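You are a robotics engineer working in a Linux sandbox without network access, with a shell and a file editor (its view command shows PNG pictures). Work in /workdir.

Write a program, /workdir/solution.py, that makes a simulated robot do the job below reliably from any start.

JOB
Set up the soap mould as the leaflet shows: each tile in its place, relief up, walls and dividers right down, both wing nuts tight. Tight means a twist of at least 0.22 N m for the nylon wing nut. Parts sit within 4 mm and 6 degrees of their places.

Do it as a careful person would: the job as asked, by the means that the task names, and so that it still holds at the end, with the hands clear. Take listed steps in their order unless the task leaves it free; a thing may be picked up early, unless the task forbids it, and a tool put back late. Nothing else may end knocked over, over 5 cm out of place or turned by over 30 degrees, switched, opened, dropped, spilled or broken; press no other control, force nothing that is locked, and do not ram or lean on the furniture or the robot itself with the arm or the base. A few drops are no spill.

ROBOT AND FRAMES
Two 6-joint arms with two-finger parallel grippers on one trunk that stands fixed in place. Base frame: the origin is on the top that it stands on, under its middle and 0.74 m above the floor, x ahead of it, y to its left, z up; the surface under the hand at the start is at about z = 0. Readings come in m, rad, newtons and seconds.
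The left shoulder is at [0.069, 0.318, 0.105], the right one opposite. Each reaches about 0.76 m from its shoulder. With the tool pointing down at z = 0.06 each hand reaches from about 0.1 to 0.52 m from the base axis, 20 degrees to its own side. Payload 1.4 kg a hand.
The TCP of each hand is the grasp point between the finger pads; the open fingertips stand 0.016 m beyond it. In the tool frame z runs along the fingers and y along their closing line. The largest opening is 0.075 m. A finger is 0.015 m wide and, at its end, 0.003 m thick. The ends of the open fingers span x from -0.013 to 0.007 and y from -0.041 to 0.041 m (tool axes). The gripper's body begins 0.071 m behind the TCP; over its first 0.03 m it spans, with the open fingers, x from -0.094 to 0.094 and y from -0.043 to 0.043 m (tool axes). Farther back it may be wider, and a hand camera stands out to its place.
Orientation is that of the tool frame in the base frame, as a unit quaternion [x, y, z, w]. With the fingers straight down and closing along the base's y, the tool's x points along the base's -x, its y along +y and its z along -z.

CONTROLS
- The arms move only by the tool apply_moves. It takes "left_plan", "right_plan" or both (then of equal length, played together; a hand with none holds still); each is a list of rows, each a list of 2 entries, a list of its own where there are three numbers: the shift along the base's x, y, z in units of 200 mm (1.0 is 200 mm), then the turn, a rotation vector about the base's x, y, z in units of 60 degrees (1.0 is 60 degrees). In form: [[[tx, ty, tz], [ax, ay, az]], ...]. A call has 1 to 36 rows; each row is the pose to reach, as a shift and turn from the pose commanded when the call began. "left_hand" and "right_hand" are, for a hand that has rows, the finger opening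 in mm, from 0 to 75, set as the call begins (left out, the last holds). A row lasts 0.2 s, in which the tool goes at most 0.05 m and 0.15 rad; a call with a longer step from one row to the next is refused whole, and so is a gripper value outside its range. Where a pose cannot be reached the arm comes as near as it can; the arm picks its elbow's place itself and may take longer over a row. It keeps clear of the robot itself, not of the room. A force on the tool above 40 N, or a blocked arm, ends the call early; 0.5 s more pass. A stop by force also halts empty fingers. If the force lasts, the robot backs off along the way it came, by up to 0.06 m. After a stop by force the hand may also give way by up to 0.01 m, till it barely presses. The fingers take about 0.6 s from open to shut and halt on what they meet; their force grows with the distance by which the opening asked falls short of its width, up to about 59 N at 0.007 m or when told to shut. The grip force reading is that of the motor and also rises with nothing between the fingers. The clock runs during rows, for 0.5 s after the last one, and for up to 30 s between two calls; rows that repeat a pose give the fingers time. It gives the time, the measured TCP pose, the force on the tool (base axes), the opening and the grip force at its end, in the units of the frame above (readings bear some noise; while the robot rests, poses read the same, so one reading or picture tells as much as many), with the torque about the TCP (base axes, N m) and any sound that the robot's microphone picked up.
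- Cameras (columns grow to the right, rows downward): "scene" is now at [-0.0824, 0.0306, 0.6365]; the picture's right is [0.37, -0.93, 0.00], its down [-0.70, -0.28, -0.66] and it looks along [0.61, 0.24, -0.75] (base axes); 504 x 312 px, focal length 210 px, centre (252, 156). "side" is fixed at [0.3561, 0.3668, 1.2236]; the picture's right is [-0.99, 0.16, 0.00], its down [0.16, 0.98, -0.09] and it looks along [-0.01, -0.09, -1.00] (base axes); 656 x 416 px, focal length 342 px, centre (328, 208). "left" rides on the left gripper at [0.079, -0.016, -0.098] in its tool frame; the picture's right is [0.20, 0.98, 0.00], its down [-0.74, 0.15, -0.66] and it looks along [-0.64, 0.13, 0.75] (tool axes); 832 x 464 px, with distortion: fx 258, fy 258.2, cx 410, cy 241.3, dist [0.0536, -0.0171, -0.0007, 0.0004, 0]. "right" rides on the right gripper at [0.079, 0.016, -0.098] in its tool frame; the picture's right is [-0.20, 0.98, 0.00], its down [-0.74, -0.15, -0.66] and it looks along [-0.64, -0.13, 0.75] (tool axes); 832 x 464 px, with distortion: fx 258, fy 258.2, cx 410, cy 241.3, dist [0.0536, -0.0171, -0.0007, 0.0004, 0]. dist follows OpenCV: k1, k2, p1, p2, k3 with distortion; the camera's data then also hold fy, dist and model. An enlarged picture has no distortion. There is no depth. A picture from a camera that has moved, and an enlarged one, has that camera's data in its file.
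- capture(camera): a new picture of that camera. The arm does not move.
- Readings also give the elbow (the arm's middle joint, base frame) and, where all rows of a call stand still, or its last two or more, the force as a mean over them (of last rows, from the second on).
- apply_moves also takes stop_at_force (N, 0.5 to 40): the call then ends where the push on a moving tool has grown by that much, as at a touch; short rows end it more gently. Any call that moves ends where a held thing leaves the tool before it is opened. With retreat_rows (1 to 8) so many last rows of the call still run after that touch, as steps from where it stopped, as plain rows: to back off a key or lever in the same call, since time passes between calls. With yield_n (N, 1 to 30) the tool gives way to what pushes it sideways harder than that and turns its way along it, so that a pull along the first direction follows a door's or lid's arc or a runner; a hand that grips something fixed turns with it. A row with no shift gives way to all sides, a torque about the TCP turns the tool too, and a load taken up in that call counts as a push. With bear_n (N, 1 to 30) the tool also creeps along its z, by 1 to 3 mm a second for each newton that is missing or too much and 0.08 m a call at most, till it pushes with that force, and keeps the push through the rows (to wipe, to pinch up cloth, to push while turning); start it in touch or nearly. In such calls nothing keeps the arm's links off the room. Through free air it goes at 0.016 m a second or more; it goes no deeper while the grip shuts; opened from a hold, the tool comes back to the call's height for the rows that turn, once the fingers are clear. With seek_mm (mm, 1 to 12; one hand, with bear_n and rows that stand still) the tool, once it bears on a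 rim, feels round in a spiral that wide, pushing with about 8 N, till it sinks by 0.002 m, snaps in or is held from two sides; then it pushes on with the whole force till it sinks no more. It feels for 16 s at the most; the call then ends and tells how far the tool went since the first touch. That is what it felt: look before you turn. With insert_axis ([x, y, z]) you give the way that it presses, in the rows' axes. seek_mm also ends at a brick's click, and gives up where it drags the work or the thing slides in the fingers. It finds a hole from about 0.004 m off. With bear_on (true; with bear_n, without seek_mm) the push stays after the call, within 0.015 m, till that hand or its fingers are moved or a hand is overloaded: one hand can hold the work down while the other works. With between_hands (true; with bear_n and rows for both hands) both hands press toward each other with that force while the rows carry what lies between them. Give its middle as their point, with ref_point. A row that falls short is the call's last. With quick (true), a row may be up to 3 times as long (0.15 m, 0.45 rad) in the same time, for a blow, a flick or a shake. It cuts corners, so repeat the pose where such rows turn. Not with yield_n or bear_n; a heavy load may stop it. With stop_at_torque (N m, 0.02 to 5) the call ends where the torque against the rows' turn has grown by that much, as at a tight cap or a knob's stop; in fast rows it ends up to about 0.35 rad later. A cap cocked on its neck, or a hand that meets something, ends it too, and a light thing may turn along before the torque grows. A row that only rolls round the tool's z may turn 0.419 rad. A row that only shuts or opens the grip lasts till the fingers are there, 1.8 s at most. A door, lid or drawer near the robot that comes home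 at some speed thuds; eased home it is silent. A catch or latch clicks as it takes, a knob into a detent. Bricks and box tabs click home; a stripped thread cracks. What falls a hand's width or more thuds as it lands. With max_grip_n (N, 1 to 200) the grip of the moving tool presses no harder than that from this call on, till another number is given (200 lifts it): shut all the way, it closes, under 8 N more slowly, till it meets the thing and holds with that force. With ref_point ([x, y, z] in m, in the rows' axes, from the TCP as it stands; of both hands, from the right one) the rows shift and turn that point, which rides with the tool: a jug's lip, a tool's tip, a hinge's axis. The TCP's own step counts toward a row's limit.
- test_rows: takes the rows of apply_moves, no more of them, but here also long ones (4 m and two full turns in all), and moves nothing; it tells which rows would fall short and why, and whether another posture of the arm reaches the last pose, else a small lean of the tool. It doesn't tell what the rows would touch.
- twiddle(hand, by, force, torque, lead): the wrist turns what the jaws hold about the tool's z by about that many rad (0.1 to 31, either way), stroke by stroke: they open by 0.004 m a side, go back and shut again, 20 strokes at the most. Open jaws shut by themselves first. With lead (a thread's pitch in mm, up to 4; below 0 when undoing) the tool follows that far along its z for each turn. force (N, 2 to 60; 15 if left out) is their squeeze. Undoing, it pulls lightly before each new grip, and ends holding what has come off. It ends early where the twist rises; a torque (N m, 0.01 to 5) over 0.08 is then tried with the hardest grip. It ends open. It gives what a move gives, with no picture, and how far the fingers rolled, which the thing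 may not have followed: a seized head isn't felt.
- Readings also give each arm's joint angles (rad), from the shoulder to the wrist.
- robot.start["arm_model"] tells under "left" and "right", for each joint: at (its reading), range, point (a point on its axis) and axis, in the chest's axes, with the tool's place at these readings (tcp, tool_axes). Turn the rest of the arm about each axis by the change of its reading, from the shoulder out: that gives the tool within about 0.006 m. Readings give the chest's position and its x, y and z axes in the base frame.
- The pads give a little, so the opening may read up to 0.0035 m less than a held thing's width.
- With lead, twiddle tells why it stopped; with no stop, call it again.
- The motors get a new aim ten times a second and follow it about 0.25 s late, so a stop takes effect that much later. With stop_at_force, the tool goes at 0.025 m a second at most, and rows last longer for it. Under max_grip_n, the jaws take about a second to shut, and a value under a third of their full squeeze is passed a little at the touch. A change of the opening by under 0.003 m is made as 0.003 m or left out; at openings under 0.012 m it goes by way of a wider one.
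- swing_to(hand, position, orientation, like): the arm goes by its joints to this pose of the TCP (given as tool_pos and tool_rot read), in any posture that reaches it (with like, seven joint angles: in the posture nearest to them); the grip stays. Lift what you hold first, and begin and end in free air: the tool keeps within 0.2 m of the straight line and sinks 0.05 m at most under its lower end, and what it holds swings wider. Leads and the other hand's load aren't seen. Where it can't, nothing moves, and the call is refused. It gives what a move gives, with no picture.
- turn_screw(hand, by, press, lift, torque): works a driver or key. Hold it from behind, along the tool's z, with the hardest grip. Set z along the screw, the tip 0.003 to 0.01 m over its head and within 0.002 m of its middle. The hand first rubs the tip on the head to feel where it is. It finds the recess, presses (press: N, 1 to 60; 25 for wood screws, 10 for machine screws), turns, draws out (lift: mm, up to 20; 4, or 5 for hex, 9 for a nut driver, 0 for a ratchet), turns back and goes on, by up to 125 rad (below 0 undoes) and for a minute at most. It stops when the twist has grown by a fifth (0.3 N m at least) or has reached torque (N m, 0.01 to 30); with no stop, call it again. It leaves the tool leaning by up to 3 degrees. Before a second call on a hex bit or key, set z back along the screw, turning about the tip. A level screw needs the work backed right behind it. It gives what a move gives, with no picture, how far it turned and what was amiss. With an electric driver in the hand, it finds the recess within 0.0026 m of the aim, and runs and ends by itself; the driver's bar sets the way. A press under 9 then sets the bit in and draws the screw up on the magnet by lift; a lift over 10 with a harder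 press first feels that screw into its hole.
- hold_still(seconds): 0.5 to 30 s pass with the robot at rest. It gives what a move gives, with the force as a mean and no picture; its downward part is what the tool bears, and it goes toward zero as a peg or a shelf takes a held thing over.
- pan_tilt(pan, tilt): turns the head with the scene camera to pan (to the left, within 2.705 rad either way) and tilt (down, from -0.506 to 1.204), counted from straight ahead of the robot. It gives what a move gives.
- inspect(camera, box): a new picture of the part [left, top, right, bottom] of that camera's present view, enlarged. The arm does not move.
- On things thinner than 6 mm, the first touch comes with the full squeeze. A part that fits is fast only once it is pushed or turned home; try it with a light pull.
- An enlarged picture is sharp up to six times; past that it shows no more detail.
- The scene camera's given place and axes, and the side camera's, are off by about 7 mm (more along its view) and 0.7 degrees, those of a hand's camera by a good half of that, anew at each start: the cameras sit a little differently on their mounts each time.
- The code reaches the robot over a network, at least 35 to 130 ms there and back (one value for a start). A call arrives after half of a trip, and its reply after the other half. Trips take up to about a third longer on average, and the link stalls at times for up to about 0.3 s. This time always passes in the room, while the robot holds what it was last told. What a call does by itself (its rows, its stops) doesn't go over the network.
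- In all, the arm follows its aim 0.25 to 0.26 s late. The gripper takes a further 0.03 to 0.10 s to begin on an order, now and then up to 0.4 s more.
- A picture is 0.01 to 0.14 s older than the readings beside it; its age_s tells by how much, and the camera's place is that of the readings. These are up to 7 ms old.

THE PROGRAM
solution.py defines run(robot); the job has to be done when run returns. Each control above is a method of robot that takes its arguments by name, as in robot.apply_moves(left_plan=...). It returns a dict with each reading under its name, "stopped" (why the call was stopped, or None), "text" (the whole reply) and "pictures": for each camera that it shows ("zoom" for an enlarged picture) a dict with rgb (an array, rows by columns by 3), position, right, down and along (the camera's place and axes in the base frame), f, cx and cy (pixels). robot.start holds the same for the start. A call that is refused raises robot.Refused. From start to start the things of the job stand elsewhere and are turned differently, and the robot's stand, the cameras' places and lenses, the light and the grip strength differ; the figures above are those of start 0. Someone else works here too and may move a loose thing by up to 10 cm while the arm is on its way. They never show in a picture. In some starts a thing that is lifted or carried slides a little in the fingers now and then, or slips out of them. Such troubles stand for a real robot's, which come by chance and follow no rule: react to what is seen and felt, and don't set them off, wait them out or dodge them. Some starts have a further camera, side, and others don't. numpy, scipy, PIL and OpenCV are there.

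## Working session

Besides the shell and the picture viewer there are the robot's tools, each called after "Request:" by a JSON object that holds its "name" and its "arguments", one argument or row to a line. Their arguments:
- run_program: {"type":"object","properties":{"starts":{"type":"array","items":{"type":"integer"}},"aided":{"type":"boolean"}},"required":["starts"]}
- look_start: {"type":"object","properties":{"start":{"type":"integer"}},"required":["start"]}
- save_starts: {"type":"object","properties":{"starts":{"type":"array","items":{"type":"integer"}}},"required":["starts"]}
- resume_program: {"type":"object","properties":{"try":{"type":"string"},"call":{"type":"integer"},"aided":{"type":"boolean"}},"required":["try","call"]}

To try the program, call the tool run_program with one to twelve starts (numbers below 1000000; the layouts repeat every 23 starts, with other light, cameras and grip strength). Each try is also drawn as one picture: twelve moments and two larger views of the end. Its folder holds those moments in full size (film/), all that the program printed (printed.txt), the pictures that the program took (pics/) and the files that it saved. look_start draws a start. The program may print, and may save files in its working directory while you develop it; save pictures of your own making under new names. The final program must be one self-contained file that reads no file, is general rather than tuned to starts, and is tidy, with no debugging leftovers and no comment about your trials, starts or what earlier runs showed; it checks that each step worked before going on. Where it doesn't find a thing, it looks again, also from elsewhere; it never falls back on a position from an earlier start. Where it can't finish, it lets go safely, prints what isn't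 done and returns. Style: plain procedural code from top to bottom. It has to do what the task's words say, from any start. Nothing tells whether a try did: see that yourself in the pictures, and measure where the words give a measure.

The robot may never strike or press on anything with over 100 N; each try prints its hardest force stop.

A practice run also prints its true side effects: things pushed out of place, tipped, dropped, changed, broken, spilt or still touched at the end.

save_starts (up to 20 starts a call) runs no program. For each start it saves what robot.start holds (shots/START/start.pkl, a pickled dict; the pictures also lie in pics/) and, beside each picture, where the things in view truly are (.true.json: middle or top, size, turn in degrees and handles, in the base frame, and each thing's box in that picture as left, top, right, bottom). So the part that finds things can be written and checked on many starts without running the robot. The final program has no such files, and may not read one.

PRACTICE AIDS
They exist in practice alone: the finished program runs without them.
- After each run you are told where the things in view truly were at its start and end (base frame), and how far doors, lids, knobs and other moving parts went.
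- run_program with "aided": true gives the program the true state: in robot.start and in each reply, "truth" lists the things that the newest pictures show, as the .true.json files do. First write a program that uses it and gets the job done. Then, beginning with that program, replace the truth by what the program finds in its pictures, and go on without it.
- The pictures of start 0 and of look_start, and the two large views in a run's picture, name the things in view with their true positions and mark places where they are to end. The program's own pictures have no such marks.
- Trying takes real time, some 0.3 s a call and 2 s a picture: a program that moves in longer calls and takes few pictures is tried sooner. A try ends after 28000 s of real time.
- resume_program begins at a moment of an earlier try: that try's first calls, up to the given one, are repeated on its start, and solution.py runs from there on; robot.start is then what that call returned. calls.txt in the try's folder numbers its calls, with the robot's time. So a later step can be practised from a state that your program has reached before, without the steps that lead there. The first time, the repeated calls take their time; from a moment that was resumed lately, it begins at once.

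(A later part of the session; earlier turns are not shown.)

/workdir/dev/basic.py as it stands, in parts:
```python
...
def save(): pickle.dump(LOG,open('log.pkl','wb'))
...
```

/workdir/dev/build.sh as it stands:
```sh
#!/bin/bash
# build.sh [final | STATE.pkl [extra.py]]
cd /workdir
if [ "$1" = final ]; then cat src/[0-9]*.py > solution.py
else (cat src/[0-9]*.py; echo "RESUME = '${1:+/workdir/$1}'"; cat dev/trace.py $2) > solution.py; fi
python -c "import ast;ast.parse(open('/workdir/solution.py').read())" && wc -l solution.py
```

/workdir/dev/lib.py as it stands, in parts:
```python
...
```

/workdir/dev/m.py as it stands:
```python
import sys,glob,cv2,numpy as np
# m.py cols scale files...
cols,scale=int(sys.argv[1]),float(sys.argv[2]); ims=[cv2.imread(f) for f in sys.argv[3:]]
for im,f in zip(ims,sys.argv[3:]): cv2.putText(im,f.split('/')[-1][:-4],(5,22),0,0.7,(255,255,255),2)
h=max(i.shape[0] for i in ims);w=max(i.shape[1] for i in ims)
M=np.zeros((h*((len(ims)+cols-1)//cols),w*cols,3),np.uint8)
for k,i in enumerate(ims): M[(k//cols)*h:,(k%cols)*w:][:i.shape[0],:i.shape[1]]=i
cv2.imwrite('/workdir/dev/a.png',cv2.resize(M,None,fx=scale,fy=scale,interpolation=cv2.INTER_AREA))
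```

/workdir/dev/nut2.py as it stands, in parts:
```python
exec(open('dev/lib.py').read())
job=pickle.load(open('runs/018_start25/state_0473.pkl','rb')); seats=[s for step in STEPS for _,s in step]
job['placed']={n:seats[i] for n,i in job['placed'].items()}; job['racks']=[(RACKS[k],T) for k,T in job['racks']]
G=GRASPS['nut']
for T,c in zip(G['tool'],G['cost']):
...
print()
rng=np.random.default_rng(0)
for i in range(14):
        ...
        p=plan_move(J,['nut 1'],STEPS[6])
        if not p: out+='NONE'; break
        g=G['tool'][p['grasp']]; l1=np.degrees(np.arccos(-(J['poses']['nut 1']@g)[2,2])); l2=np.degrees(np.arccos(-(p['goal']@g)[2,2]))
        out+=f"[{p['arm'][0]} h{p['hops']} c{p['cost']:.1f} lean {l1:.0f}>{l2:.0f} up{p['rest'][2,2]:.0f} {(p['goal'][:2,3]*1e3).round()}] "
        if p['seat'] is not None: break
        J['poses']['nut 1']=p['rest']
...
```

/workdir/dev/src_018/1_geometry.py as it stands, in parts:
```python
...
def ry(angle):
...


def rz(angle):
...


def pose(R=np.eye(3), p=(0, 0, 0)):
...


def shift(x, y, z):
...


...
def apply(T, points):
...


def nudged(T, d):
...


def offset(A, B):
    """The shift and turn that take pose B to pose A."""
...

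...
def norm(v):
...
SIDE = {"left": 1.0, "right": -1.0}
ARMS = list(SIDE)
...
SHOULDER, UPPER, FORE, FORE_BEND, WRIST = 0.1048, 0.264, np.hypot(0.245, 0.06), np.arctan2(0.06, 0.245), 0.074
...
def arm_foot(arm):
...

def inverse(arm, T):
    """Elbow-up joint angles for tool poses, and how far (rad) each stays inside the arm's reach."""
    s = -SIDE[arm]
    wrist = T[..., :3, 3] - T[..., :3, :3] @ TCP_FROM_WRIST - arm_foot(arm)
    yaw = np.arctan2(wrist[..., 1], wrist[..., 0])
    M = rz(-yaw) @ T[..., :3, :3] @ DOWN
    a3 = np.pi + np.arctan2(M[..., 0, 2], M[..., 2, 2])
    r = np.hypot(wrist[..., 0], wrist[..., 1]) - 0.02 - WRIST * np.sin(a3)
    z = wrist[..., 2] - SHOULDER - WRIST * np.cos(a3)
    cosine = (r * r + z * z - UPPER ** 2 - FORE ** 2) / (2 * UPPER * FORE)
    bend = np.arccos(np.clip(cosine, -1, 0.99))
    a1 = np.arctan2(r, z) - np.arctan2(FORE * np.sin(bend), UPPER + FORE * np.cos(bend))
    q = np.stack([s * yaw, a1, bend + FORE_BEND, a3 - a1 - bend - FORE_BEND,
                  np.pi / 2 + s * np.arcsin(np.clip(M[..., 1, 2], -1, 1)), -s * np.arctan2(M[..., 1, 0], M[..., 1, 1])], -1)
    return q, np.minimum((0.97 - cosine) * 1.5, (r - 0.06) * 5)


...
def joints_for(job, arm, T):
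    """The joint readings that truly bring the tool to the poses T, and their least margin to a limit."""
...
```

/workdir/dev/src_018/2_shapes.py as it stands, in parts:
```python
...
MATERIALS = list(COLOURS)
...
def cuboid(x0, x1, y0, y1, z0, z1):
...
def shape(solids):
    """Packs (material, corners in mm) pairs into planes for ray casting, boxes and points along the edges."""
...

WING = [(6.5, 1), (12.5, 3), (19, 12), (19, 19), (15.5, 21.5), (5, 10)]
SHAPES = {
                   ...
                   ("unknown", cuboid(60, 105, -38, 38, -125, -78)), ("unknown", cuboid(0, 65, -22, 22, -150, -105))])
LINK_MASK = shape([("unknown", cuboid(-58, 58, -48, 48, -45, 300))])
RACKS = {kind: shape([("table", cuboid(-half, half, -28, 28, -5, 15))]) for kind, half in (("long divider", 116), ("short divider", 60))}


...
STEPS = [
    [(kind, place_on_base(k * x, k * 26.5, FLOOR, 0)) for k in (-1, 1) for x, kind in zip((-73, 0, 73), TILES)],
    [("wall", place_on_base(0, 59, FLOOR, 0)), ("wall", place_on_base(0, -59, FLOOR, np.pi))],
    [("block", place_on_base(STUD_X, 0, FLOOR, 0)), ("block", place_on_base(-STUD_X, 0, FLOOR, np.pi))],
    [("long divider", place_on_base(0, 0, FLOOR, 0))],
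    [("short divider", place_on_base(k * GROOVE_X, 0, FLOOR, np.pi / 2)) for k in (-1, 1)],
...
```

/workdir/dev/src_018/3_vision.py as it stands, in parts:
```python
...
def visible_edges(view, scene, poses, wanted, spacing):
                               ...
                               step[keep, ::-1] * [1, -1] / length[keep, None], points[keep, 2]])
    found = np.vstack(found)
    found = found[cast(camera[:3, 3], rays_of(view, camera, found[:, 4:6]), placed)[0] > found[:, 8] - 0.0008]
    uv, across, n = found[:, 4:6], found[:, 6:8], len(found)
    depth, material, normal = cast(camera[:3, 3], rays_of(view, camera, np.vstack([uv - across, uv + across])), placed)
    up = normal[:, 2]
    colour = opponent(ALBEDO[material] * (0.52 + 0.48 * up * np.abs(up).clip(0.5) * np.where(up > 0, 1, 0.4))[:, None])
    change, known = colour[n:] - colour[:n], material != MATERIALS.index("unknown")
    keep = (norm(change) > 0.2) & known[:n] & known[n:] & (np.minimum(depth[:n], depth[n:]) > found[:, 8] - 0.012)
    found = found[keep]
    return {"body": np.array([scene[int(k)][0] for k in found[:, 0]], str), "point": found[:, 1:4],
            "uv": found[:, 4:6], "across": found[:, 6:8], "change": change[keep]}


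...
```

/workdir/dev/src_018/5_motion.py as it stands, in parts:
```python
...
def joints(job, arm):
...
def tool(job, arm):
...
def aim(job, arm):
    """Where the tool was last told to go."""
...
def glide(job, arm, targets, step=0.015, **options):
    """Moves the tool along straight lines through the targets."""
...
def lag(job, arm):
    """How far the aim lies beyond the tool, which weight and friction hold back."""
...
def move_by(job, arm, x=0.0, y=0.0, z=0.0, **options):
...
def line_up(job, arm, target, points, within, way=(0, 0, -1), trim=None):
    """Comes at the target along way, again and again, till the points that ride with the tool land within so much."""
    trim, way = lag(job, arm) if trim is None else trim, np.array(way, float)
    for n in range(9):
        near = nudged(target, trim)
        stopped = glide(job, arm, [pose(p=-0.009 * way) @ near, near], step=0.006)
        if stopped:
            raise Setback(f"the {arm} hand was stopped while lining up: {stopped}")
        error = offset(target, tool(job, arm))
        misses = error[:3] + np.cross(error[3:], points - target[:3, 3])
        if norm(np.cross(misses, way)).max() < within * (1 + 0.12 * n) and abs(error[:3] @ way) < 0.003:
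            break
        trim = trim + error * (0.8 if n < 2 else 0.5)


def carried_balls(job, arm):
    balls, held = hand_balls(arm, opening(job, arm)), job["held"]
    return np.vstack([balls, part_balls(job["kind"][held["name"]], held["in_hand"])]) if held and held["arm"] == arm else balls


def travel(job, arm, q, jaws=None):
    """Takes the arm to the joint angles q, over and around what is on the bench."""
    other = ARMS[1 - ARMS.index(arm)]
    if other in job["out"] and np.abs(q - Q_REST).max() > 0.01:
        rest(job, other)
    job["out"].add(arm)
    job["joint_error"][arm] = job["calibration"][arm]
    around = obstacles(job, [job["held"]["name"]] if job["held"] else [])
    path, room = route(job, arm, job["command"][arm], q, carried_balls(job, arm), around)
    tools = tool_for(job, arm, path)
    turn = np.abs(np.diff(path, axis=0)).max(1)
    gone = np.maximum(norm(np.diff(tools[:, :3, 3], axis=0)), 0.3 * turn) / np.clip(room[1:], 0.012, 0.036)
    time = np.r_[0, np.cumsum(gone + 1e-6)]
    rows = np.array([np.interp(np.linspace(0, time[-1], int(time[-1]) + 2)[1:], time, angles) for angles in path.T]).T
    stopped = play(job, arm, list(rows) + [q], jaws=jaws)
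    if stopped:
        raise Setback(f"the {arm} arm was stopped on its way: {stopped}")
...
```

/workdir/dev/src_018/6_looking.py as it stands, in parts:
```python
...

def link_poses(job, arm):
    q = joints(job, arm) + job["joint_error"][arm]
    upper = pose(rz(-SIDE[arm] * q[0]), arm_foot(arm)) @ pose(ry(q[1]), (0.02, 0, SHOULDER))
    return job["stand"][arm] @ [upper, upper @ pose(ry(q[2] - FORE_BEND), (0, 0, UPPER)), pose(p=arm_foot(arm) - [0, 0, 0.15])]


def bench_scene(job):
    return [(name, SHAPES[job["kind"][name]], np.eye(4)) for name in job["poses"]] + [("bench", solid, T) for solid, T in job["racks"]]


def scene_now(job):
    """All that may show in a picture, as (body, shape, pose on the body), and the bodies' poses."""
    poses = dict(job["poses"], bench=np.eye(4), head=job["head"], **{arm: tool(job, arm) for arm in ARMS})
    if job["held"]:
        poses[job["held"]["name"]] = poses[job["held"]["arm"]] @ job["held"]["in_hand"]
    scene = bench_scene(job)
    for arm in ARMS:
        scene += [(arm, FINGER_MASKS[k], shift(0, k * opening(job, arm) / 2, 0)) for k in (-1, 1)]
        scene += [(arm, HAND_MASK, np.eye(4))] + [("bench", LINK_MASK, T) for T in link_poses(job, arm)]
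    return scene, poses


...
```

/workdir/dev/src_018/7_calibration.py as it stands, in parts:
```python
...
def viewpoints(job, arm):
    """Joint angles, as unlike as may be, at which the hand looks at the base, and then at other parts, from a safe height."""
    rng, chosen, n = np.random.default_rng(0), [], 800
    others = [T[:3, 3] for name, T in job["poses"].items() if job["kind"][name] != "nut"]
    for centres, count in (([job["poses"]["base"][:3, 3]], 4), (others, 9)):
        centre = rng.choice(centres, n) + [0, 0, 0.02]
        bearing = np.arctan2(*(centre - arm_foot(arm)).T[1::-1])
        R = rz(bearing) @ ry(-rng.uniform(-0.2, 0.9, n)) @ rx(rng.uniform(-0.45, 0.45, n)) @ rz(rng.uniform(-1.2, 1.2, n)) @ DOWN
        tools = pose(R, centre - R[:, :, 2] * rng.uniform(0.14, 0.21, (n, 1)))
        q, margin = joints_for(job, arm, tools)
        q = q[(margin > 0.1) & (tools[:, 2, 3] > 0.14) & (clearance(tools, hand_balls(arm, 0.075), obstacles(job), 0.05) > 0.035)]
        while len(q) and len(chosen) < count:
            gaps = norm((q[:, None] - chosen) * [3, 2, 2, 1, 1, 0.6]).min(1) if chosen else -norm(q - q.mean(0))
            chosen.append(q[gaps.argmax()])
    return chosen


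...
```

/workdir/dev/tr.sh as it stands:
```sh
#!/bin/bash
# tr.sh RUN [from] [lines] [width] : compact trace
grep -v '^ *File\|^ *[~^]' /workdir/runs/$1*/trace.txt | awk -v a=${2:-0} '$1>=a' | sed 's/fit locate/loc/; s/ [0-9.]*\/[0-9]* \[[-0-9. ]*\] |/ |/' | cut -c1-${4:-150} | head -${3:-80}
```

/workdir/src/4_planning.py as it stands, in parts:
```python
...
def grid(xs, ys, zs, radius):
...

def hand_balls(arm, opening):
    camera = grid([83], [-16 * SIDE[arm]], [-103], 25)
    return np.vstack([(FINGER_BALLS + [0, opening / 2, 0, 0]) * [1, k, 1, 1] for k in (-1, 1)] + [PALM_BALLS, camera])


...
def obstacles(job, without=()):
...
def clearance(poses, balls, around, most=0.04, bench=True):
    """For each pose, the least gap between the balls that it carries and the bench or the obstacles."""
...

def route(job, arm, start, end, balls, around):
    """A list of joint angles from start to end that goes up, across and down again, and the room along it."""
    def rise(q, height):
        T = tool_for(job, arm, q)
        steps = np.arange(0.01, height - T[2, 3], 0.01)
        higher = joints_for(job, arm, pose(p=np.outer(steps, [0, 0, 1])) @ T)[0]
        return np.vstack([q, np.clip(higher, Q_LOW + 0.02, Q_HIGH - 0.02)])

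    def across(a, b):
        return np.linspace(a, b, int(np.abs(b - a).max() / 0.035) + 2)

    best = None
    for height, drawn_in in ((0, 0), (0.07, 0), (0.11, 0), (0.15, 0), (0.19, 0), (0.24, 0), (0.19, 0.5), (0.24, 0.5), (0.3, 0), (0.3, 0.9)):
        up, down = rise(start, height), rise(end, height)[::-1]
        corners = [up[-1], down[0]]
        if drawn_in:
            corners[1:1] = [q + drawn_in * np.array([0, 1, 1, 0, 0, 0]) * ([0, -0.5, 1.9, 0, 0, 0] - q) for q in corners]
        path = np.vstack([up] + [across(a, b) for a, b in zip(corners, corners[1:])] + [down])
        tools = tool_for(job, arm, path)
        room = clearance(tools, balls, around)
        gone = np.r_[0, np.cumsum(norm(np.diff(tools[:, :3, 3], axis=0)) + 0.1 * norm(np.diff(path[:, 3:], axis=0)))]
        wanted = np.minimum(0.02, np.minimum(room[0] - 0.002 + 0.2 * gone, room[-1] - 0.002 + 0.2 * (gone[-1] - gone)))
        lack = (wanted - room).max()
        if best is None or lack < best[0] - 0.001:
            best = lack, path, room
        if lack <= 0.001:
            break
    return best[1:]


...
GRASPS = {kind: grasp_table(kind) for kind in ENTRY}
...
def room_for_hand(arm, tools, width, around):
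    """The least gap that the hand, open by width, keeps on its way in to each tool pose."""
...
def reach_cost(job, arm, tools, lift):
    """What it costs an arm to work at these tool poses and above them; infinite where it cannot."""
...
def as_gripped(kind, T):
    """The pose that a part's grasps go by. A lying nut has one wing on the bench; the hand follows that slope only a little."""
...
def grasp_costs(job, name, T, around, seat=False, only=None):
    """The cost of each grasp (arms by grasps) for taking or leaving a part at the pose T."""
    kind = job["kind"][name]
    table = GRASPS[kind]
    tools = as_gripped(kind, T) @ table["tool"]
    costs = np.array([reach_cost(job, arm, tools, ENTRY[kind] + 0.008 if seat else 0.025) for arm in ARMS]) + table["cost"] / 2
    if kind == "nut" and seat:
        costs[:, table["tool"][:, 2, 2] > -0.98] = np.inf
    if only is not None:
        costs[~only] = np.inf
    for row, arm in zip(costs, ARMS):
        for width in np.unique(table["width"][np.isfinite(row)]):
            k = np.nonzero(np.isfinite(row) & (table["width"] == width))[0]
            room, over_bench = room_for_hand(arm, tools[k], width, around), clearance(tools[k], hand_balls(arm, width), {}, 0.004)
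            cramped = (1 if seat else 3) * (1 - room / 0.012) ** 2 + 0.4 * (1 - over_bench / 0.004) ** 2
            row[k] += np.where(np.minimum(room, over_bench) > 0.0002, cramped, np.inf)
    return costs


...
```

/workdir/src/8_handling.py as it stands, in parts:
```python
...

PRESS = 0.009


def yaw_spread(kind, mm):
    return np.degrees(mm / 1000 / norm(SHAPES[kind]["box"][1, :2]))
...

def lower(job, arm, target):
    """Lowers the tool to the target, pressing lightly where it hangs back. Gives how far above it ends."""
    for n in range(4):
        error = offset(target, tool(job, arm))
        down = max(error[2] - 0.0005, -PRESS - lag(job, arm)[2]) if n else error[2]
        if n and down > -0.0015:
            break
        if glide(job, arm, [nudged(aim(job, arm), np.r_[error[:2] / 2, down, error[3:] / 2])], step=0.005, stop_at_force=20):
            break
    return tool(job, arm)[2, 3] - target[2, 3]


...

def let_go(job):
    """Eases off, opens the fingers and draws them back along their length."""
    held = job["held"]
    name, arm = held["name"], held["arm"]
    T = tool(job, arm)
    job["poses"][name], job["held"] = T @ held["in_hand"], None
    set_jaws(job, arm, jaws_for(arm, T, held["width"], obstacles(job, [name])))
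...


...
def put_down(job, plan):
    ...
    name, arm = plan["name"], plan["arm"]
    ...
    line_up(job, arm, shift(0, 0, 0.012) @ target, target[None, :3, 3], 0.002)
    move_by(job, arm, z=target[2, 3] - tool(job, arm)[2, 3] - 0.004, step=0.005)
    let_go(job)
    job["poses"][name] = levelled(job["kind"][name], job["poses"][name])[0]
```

View /workdir/dev/a.png

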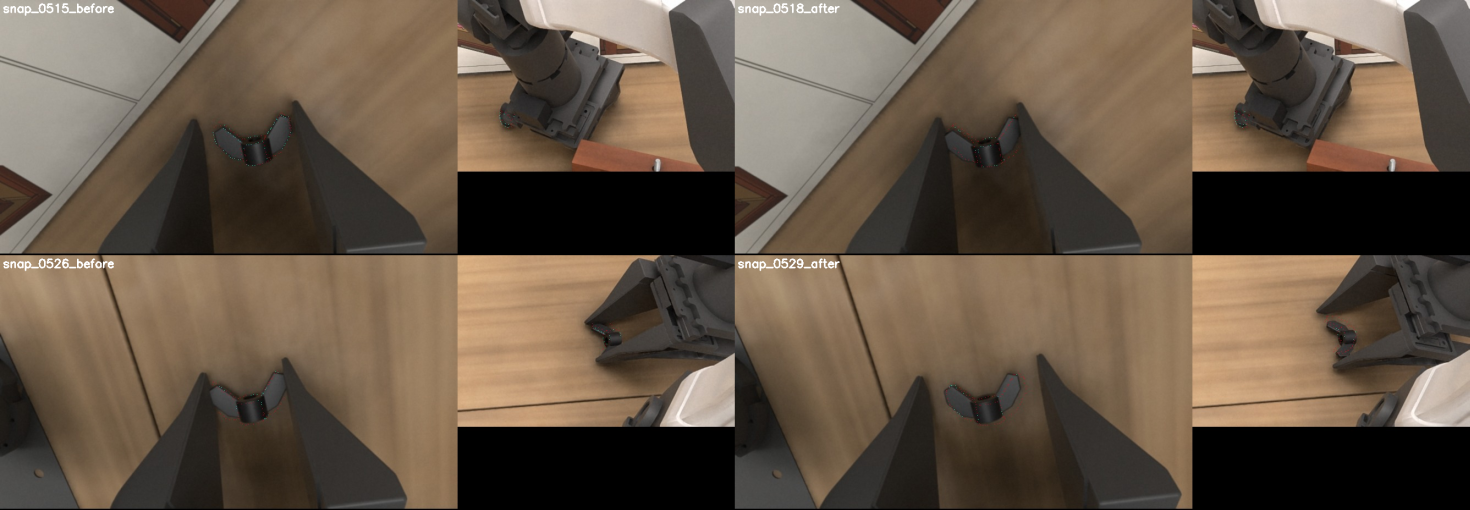

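```bash
cd /workdir && ls runs/020*/film; python -c "
from PIL import Image
im=Image.open('runs/020_start25/film.png').crop((0,600,640,1000)); im.save('dev/b.png')"
```

```text
00_705s.png
01_705s.png
02_743s.png
03_743s.png
04_743s.png
05_743s.png
06_787s.png
07_787s.png
08_787s.png
09_787s.png
10_822s.png
11_822s.png
```

View /workdir/dev/b.png

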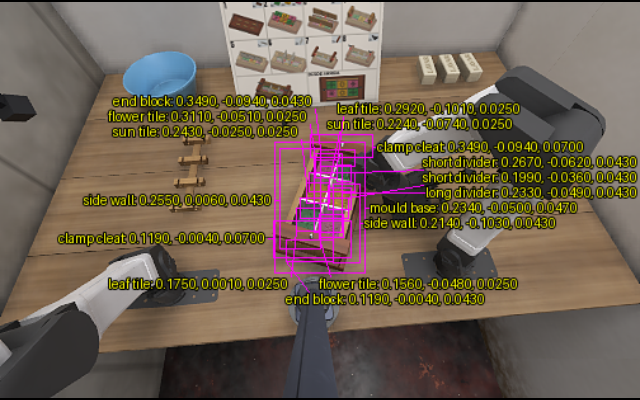

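```bash
cd /workdir && cat >> dev/lib.py <<'EOF'

def load(path):
    job=pickle.load(open(path,'rb')); seats=[s for step in STEPS for _,s in step]
    job['placed']={n:seats[i] for n,i in job['placed'].items()}; job['racks']=[(RACKS[k],T) for k,T in job['racks']]
    return job
EOF
python - <<'EOF'
p='src/1_geometry.py'; s=open(p).read()
s=s.replace('''def inverse(arm, T):''','''def links(arm, q):
    """The frames of the upper arm and of the forearm, each at the link's inner end with z along it."""
    upper = pose(rz(-SIDE[arm] * q[..., 0]), arm_foot(arm)) @ pose(ry(q[..., 1]), (0.02, 0, SHOULDER))
    return upper, upper @ pose(ry(q[..., 2] - FORE_BEND), (0, 0, UPPER))


def inverse(arm, T):''')
open(p,'w').write(s)
p='src/6_looking.py'; s=open(p).read()
old=s[s.index('def link_poses('):s.index('def bench_scene(')]
s=s.replace(old,'''def link_poses(job, arm):
    return job["stand"][arm] @ [*links(arm, joints(job, arm) + job["joint_error"][arm]), pose(p=arm_foot(arm) - [0, 0, 0.15])]


''')
open(p,'w').write(s)
EOF
python - <<'EOF'
exec(open('/workdir/dev/lib.py').read())
job=load('/workdir/runs/020_start25/state_0543.pkl')
arm='right'; q=joints(job,arm); print(q, tool(job,arm))
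F=link_poses(job,arm)[1]; around={'blocks':obstacles(job,['nut 2'])['blocks'][8:]}
for z in (0,60,120,180,220,252,280):
    b=grid([0],[0],[z],0); print(z,apply(F,b[:,:3])*1e3,clearance(F[None],b,around,0.3,False)*1e3)
for z in (-80,-120,-166,-200,-240):
    b=grid([-44],[0],[z],0); print(z,apply(tool(job,arm),b[:,:3])*1e3,clearance(tool(job,arm)[None],b,around,0.3,False)*1e3)
print(job['now']['right_elbow'])
EOF
python dev/m.py 1 1.5 runs/020_start25/film/11_822s.png
```

```text
[ 0.69  0.08  2.5   0.99  2.14 -0.75] [[-0.02 -0.99  0.1   0.21]
 [-0.78 -0.04 -0.63 -0.31]
 [ 0.63 -0.09 -0.77  0.03]
 [ 0.    0.    0.    1.  ]]
0 [[  78.15 -267.26  371.64]] [300.]
60 [[ 111.17 -240.17  329.5 ]] [295.27]
120 [[ 144.19 -213.08  287.36]] [249.12]
180 [[ 177.21 -185.99  245.21]] [196.13]
220 [[ 199.22 -167.93  217.12]] [160.47]
252 [[ 216.83 -153.48  194.64]] [132.64]
280 [[ 232.24 -140.84  174.98]] [109.23]
-80 [[ 203.96 -226.6    59.61]] [105.17]
-120 [[ 200.03 -201.48   90.49]] [93.05]
-166 [[ 195.51 -172.6   126.  ]] [87.06]
-200 [[ 192.17 -151.24  152.25]] [96.1]
-240 [[ 188.24 -126.12  183.13]] [117.68]
[0.0911, -0.2741, 0.3681]
```

View /workdir/dev/a.png

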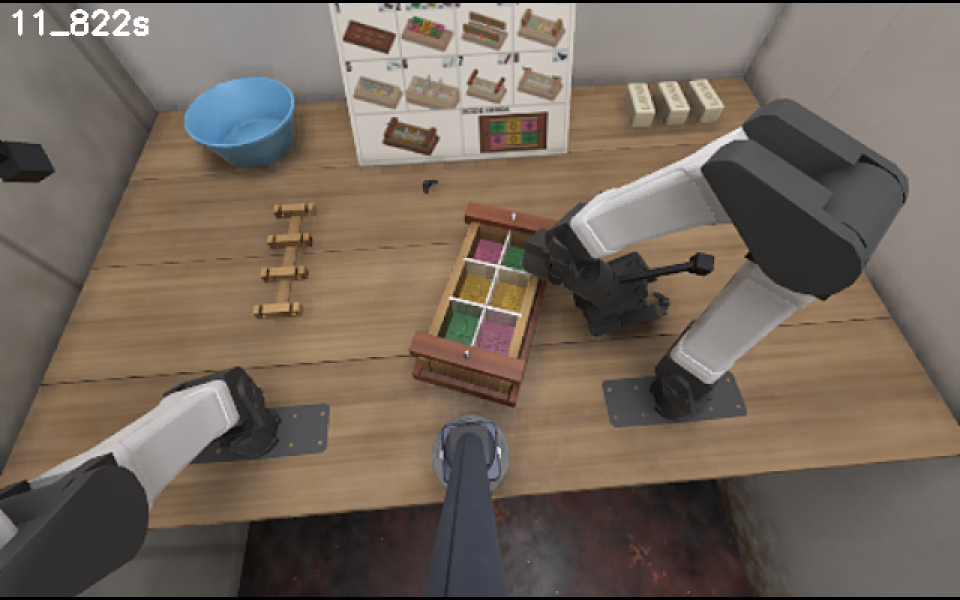

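```bash
cd /workdir && python - <<'EOF'
p='src/1_geometry.py'; s=open(p).read()
old=s[s.index('def links('):s.index('def inverse(')]
s=s.replace(old,'''def links(arm, q):
    """The frames of the upper arm, the forearm and the wrist, each at the link's inner end with z along it."""
    upper = pose(rz(-SIDE[arm] * q[..., 0]), arm_foot(arm)) @ pose(ry(q[..., 1]), (0.02, 0, SHOULDER))
    fore = upper @ pose(ry(q[..., 2] - FORE_BEND), (0, 0, UPPER))
    return upper, fore, fore @ pose(ry(q[..., 3] + FORE_BEND), (0, 0, FORE))


''')
open(p,'w').write(s)
p='src/2_shapes.py'; s=open(p).read()
s=s.replace('''LINK_MASK = shape([("unknown", cuboid(-58, 58, -48, 48, -45, 300))])
''','''LINK_MASK = shape([("unknown", cuboid(-58, 58, -48, 48, -45, 300))])
WRIST_MASK = shape([("unknown", cuboid(-92, 35, -36, 36, 35, 108))])
''')
s=s.replace('(15.5, 21.5), (5, 10)]','(15.5, 21), (5, 10)]')
open(p,'w').write(s)
p='src/3_vision.py'; s=open(p).read()
s=s.replace('''    keep = (norm(change) > 0.2) & known[:n] & known[n:] & (np''','''    black = material == MATERIALS.index("black")
    keep = (norm(change) > 0.2) & known[:n] & known[n:] & ~(black[:n] & black[n:])
    keep &= (np''')
s=s.replace("keep &= (np.minimum(depth[:n], depth[n:]) > found[:, 8] - 0.012)","keep &= np.minimum(depth[:n], depth[n:]) > found[:, 8] - 0.012")
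open(p,'w').write(s)
p='src/6_looking.py'; s=open(p).read()
old=s[s.index('def link_poses('):s.index('def bench_scene(')]
s=s.replace(old,'''def link_masks(job, arm):
    frames = job["stand"][arm] @ [pose(p=arm_foot(arm) - [0, 0, 0.15]), *links(arm, joints(job, arm) + job["joint_error"][arm])]
    return [("bench", mask, T) for mask, T in zip([LINK_MASK] * 3 + [WRIST_MASK], frames)]


''')
s=s.replace('''[("bench", LINK_MASK, T) for T in link_poses(job, arm)]''','link_masks(job, arm)')
open(p,'w').write(s)
p='src/4_planning.py'; s=open(p).read()
s=s.replace('''def hand_balls(''','''FOREARM_BALLS, WRIST_BALLS = grid([0], [0], (0, 70, 130, 190, 252), 48), grid((-58, -30, 0), [0], [74], 36)


def hand_balls(''').replace("16)])\n\n\nFOREARM","16)])\nFOREARM")
s=s.replace('''def route(''','''def room_for_arm(job, arm, q, around):
    _, fore, wrist = (job["stand"][arm] @ T for T in links(arm, q + job["joint_error"][arm]))
    return np.minimum(clearance(fore, FOREARM_BALLS, around), clearance(wrist, WRIST_BALLS, around))


def route(''')
s=s.replace("        room = clearance(tools, balls, around)\n","        room = np.minimum(clearance(tools, balls, around), room_for_arm(job, arm, path, around))\n")
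s=s.replace('''            cramped = (1 if seat else 3)''','''            room = np.minimum(room, room_for_arm(job, arm, joints_for(job, arm, tools[k])[0], around) - 0.006)
            cramped = (1 if seat else 3)''')
open(p,'w').write(s)
p='src/7_calibration.py'; s=open(p).read()
s=s.replace('''        q = q[(margin > 0.1) & (tools[:, 2, 3] > 0.14) & (clearance(tools, hand_balls(arm, 0.075), obstacles(job), 0.05) > 0.035)]
''','''        room = np.minimum(clearance(tools, hand_balls(arm, 0.075), obstacles(job)), room_for_arm(job, arm, q, obstacles(job)))
        q = q[(margin > 0.1) & (tools[:, 2, 3] > 0.14) & (room > 0.035)]
''')
open(p,'w').write(s)
p='src/5_motion.py'; s=open(p).read()
s=s.replace('''        trim = trim + error * (0.8 if n < 2 else 0.5)
''','''        trim = trim + error * (0.8 if n < 2 else 0.5)
    job["unloaded"] = job["now"][arm + "_force"][2]


def bearing_force(job, arm):
    """How much harder the tool is pushed up than when it last hung free."""
    return job["now"][arm + "_force"][2] - job["unloaded"]


def lower(job, arm, target, press=4.0):
    """Lowers the tool to the target, pressing lightly where it hangs back. Gives how far above it ends."""
    for n in range(6):
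        error = offset(target, tool(job, arm))
        if n and (error[2] > -0.001 or bearing_force(job, arm) > press or lag(job, arm)[2] < -0.0155):
            break
        down = max(error[2] - 0.0005, -0.004) if n else error[2]
        if glide(job, arm, [nudged(aim(job, arm), np.r_[error[:2] / 2, down, error[3:] / 2])], step=0.005, stop_at_force=20):
            break
    return tool(job, arm)[2, 3] - target[2, 3]


def ease_off(job, arm):
    glide(job, arm, [shift(0, 0, 0.001) @ tool(job, arm)])
''')
open(p,'w').write(s)
p='src/8_handling.py'; s=open(p).read()
s=s.replace(s[s.index('def lower('):s.index('def let_go(')],'').replace('PRESS = 0.009\n\n\n','')
s=s.replace('''    move_by(job, arm, z=target[2, 3] - tool(job, arm)[2, 3] - 0.004, step=0.005)
''','''    lower(job, arm, shift(0, 0, -0.002) @ target, press=2.5)
    ease_off(job, arm)
''')
open(p,'w').write(s)
EOF
python - <<'EOF'
s=open('/workdir/dev/nut2.py').read()
s="exec(open('dev/lib.py').read())\njob=load('runs/019_start25/state_0502.pkl')\nG=GRASPS['nut']\n"+s[s.index("rng=np.random"):]
s=s.replace("if not p: out+='NONE'; break","""if not p:
            a=obstacles(J,['nut 1']); T=J['poses']['nut 1']; tl=as_gripped('nut',T)@G['tool']
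            r=np.array([reach_cost(J,arm,tl,0.025) for arm in ARMS]); ok=np.isfinite(r).any(0)
            out+=f"NONE reach {np.isfinite(r).sum(1)} take {np.isfinite(grasp_costs(J,'nut 1',T,a)).sum(1)} room {room_for_hand('left',tl[ok],0.038,a)*1e3} bench {clearance(tl[ok],hand_balls('left',0.038),{})*1e3}"; break""")
open('/workdir/dev/nut2.py','w').write(s)
EOF
python dev/nut2.py | cut -c1-250
```

```text
[499.  59.] ax -125: [r h2 c7.2 lean 33>45 up1 [ 245. -203.]] [r h1 c1.7 lean 8>7 up1 [342. -89.]]  0.6s
[485. -83.] ax 140: [r h2 c8.7 lean 33>45 up1 [ 245. -203.]] [r h1 c1.7 lean 8>7 up1 [342. -89.]]  0.6s
[530.   3.] ax -84: NONE reach [ 4 10] take [0 0] room [-24.42 -28.14 -30.75 -33.38 -12.37 -12.5  -11.89 -10.92 -34.11 -34.75 -36.49 -37.99 -40.9  -43.14] bench [  1.37   1.34  -8.45 -26.84 -29.33 -10.94   1.34   1.37   1.43   1.43   1.43  -2.29 -18.
[530. -45.] ax 129: NONE reach [5 0] take [0 0] room [-7.35 -6.84 -6.93 -7.42 -7.44] bench [  1.38   1.37   1.34 -10.94 -29.33] 0.1s
[536. -70.] ax -112: [r h2 c6.8 lean 47>30 up1 [ 245. -203.]] [r h1 c1.7 lean 8>7 up1 [342. -89.]]  0.6s
[461. -15.] ax -141: NONE reach [0 7] take [0 0] room [  7.6   -1.88 -10.69 -21.11 -29.28 -29.08 -28.66] bench [  1.38   1.39   1.38   1.37   1.34 -10.94 -29.33] 0.1s
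[527. -32.] ax -27: [r h3 c13.6 lean 47>45 up0 [385. 189.]] [l h2 c5.7 lean 30>45 up1 [281.  82.]] [r h1 c1.5 lean 8>7 up1 [113.  -1.]]  1.7s
[482. -81.] ax 18: NONE reach [5 7] take [0 0] room [-35.56 -24.96 -16.77 -27.61 -27.88 -24.75 -16.11  -5.89  -6.02  -5.81] bench [ -2.29   1.43   1.43 -26.84  -8.45   1.34   1.37   1.38   1.39   1.38] 0.2s
[510. -21.] ax -45: NONE reach [ 5 11] take [0 0] room [-7.06 -7.41 -7.34 -7.43 -7.46 -7.44 -7.2  -7.15 -7.33 -7.3  -7.32 -7.36] bench [-33.96 -18.13  -2.29   1.43   1.43   1.43   1.41 -29.33 -10.94   1.34   1.37   1.38] 0.2s
[495.  -8.] ax 132: [l h2 c5.6 lean 40>38 up1 [281.  82.]] [r h1 c1.5 lean 8>7 up1 [113.  -1.]]  0.6s
[520. -18.] ax -96: [r h2 c7.5 lean 33>45 up1 [ 245. -203.]] [r h1 c1.7 lean 8>7 up1 [342. -89.]]  0.6s
[499. -73.] ax 159: NONE reach [4 8] take [0 0] room [ -7.15  -9.89 -24.44 -33.9  -25.76 -27.25 -28.86 -25.27] bench [  1.37   1.38   1.39   1.38   1.37   1.34 -10.94 -29.33] 0.2s
[513. -57.] ax 170: NONE reach [5 6] take [0 0] room [-19.2  -27.92 -32.86 -29.19 -26.4  -27.76] bench [  1.39   1.38   1.37   1.34  -8.45 -26.84] 0.2s
[538. -16.] ax 85: NONE reach [6 4] take [0 0] room [-36.75 -38.75 -25.75 -25.75 -24.89 -23.05 -43.75 -45.25 -47.25 -49.  ] bench [-10.94 -29.33 -26.84  -8.45   1.34   1.37   1.43  -2.29 -18.13 -33.96] 0.1s
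```

```bash
cd /workdir && dev/build.sh runs/020_start25/state_0530.pkl dev/x.py
```

```text
1906 solution.py
```

Request:
{"name": "resume_program", "arguments": {
  "try": "020_start25",
  "call": 530
}}

```text
start 25: the program ran to its end; ended at 807 s after 3 calls; force stops 0; side effects: none; picture: runs/021_start25/film.png
truly, at the start (base frame, m): mould base middle [0.234, -0.049, 0.047], turned 159.0 degrees; flower tile middle [0.346, -0.232, 0.007], turned 176.0 degrees; sun tile middle [0.51, -0.32, 0.007], turned 21.0 degrees; leaf tile middle [0.326, -0.542, 0.007], turned -146.0 degrees; leaf tile middle [0.476, -0.223, 0.007], turned -1.0 degrees; sun tile middle [0.244, -0.232, 0.007], turned 173.0 degrees; flower tile middle [0.41, -0.413, 0.007], turned -35.0 degrees; long divider middle [0.356, 0.271, 0.03], turned 0.0 degrees; side wall middle [0.376, 0.128, 0.025], turned -4.0 degrees; end block middle [0.18, -0.379, 0.025], turned -21.0 degrees; short divider middle [0.286, 0.319, 0.03], turned 0.0 degrees; clamp cleat middle [0.171, 0.406, 0.012], turned -59.0 degrees; side wall middle [0.365, 0.202, 0.025], turned -11.0 degrees; end block middle [0.53, -0.533, 0.025], turned 20.0 degrees; short divider middle [0.426, 0.319, 0.03], turned 0.0 degrees; clamp cleat middle [0.374, 0.416, 0.012], turned -82.0 degrees
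truly, at the end (base frame, m): mould base middle [0.233, -0.05, 0.047], turned 159.0 degrees; flower tile middle [0.155, -0.048, 0.025], turned 159.0 degrees; sun tile middle [0.223, -0.074, 0.025], turned -21.0 degrees; leaf tile middle [0.175, 0.001, 0.025], turned -21.0 degrees; leaf tile middle [0.291, -0.101, 0.025], turned -21.0 degrees; sun tile middle [0.243, -0.025, 0.025], turned -21.0 degrees; flower tile middle [0.311, -0.051, 0.025], turned 159.0 degrees; long divider middle [0.233, -0.05, 0.043], turned -21.0 degrees; side wall middle [0.212, -0.104, 0.043], turned 159.0 degrees; end block middle [0.119, -0.005, 0.043], turned 159.0 degrees; short divider middle [0.198, -0.037, 0.043], turned -111.0 degrees; clamp cleat middle [0.348, -0.094, 0.07], turned -21.0 degrees; side wall middle [0.254, 0.006, 0.043], turned -21.0 degrees; end block middle [0.348, -0.094, 0.043], turned -21.0 degrees; short divider middle [0.266, -0.064, 0.043], turned -111.0 degrees; clamp cleat middle [0.118, -0.005, 0.07], turned 158.0 degrees
etback(f"the {kind} is not where it was seen")
<run_path>.Setback: the nut is not where it was seen
```

```bash
cd /workdir && dev/tr.sh 021 495 100 130; ls runs/021*/st*; python dev/m.py 2 0.55 $(ls runs/021*/snap* | tail -4)
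```

```text
530 ==== next_move t=797 real=13
530 plan_move nut 2 right g88 seat None cost 5.6 hops 2
533 fit sight x2 right | nut 2 0.43/129 [0.1 -0.2 0. 1.6 -0.5 0.4]
533 sight SETBACK the nut is not where it was seen
533 ^^^^^^^^^^^^^^^^^^^^^
 return _next_move(job, seats)
 if pick(job, plan):
 sight(job, arm, name)
 out = f(*a, **k)
 raise Setback(f"the {kind} is not where it was seen")
<run_path>.Setback: the nut is not where it was seen
533 end real=17
runs/021_start25/state_0530.pkl
runs/021_start25/state_0533.pklls: cannot access 'runs/021*/snap*': No such file or directory
Traceback (most recent call last):
  File "/workdir/dev/m.py", line 5, in <module>
    h=max(i.shape[0] for i in ims);w=max(i.shape[1] for i in ims)
ValueError: max() iterable argument is empty
```

View /workdir/dev/a.png

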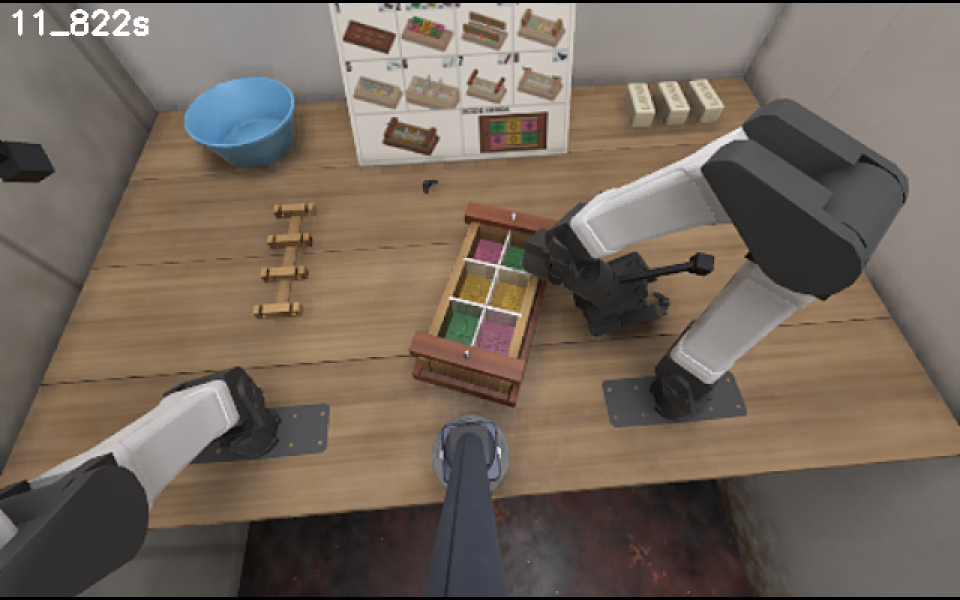

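```bash
cd /workdir; ls; ls dev src runs; wc -l src/*; cat dev/build.sh
```

```text
dev
pics
runs
shots
solution.py
src
start0
dev:
a.png
b.png
basic.py
build.sh
bundle.py
cal1.py
cal2.py
cal2_25.pkl
cal2_35.pkl
cal3.py
dbg.py
exp1.py
exp2.py
exp3.py
exp4.py
exp5.py
exp6.py
exp7.py
exp8.py
geo1.py
geo2.pkl
geo2.py
geo3.py
geo4.py
geo5.pkl
geo5.py
geo6.py
kin.py
kin0.py
lay.py
layouts.json
lib.py
lm.py
m.py
mont.py
nut1.py
nut2.py
off1.py
off2.py
off3.py
scene_m0.png
scene_m1.png
snap.py
src_018
st.py
t.py
tr.sh
trace.py
vision.py
x.py

runs:
003_start0
004_start1
005_start1
006_start1
007_start1
008_start1
009_start1
010_start23
010_start25
010_start28
010_start35
010_start42
010_start44
011_start25
012_start25
012_start28
012_start35
013_start25
014_start25
015_start25
016_start25
017_start25
018_start25
019_start25
020_start25
021_start25

src:
1_geometry.py
2_shapes.py
3_vision.py
4_planning.py
5_motion.py
6_looking.py
7_calibration.py
8_handling.py
9_job.py
  145 src/1_geometry.py
  169 src/2_shapes.py
  243 src/3_vision.py
  328 src/4_planning.py
  164 src/5_motion.py
  323 src/6_looking.py
  115 src/7_calibration.py
  210 src/8_handling.py
   74 src/9_job.py
 1771 total
#!/bin/bash
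# build.sh [final | STATE.pkl [extra.py]]
cd /workdir
if [ "$1" = final ]; then cat src/[0-9]*.py > solution.py
else (cat src/[0-9]*.py; echo "RESUME = '${1:+/workdir/$1}'"; cat dev/trace.py $2) > solution.py; fi
python -c "import ast;ast.parse(open('/workdir/solution.py').read())" && wc -l solution.py
```

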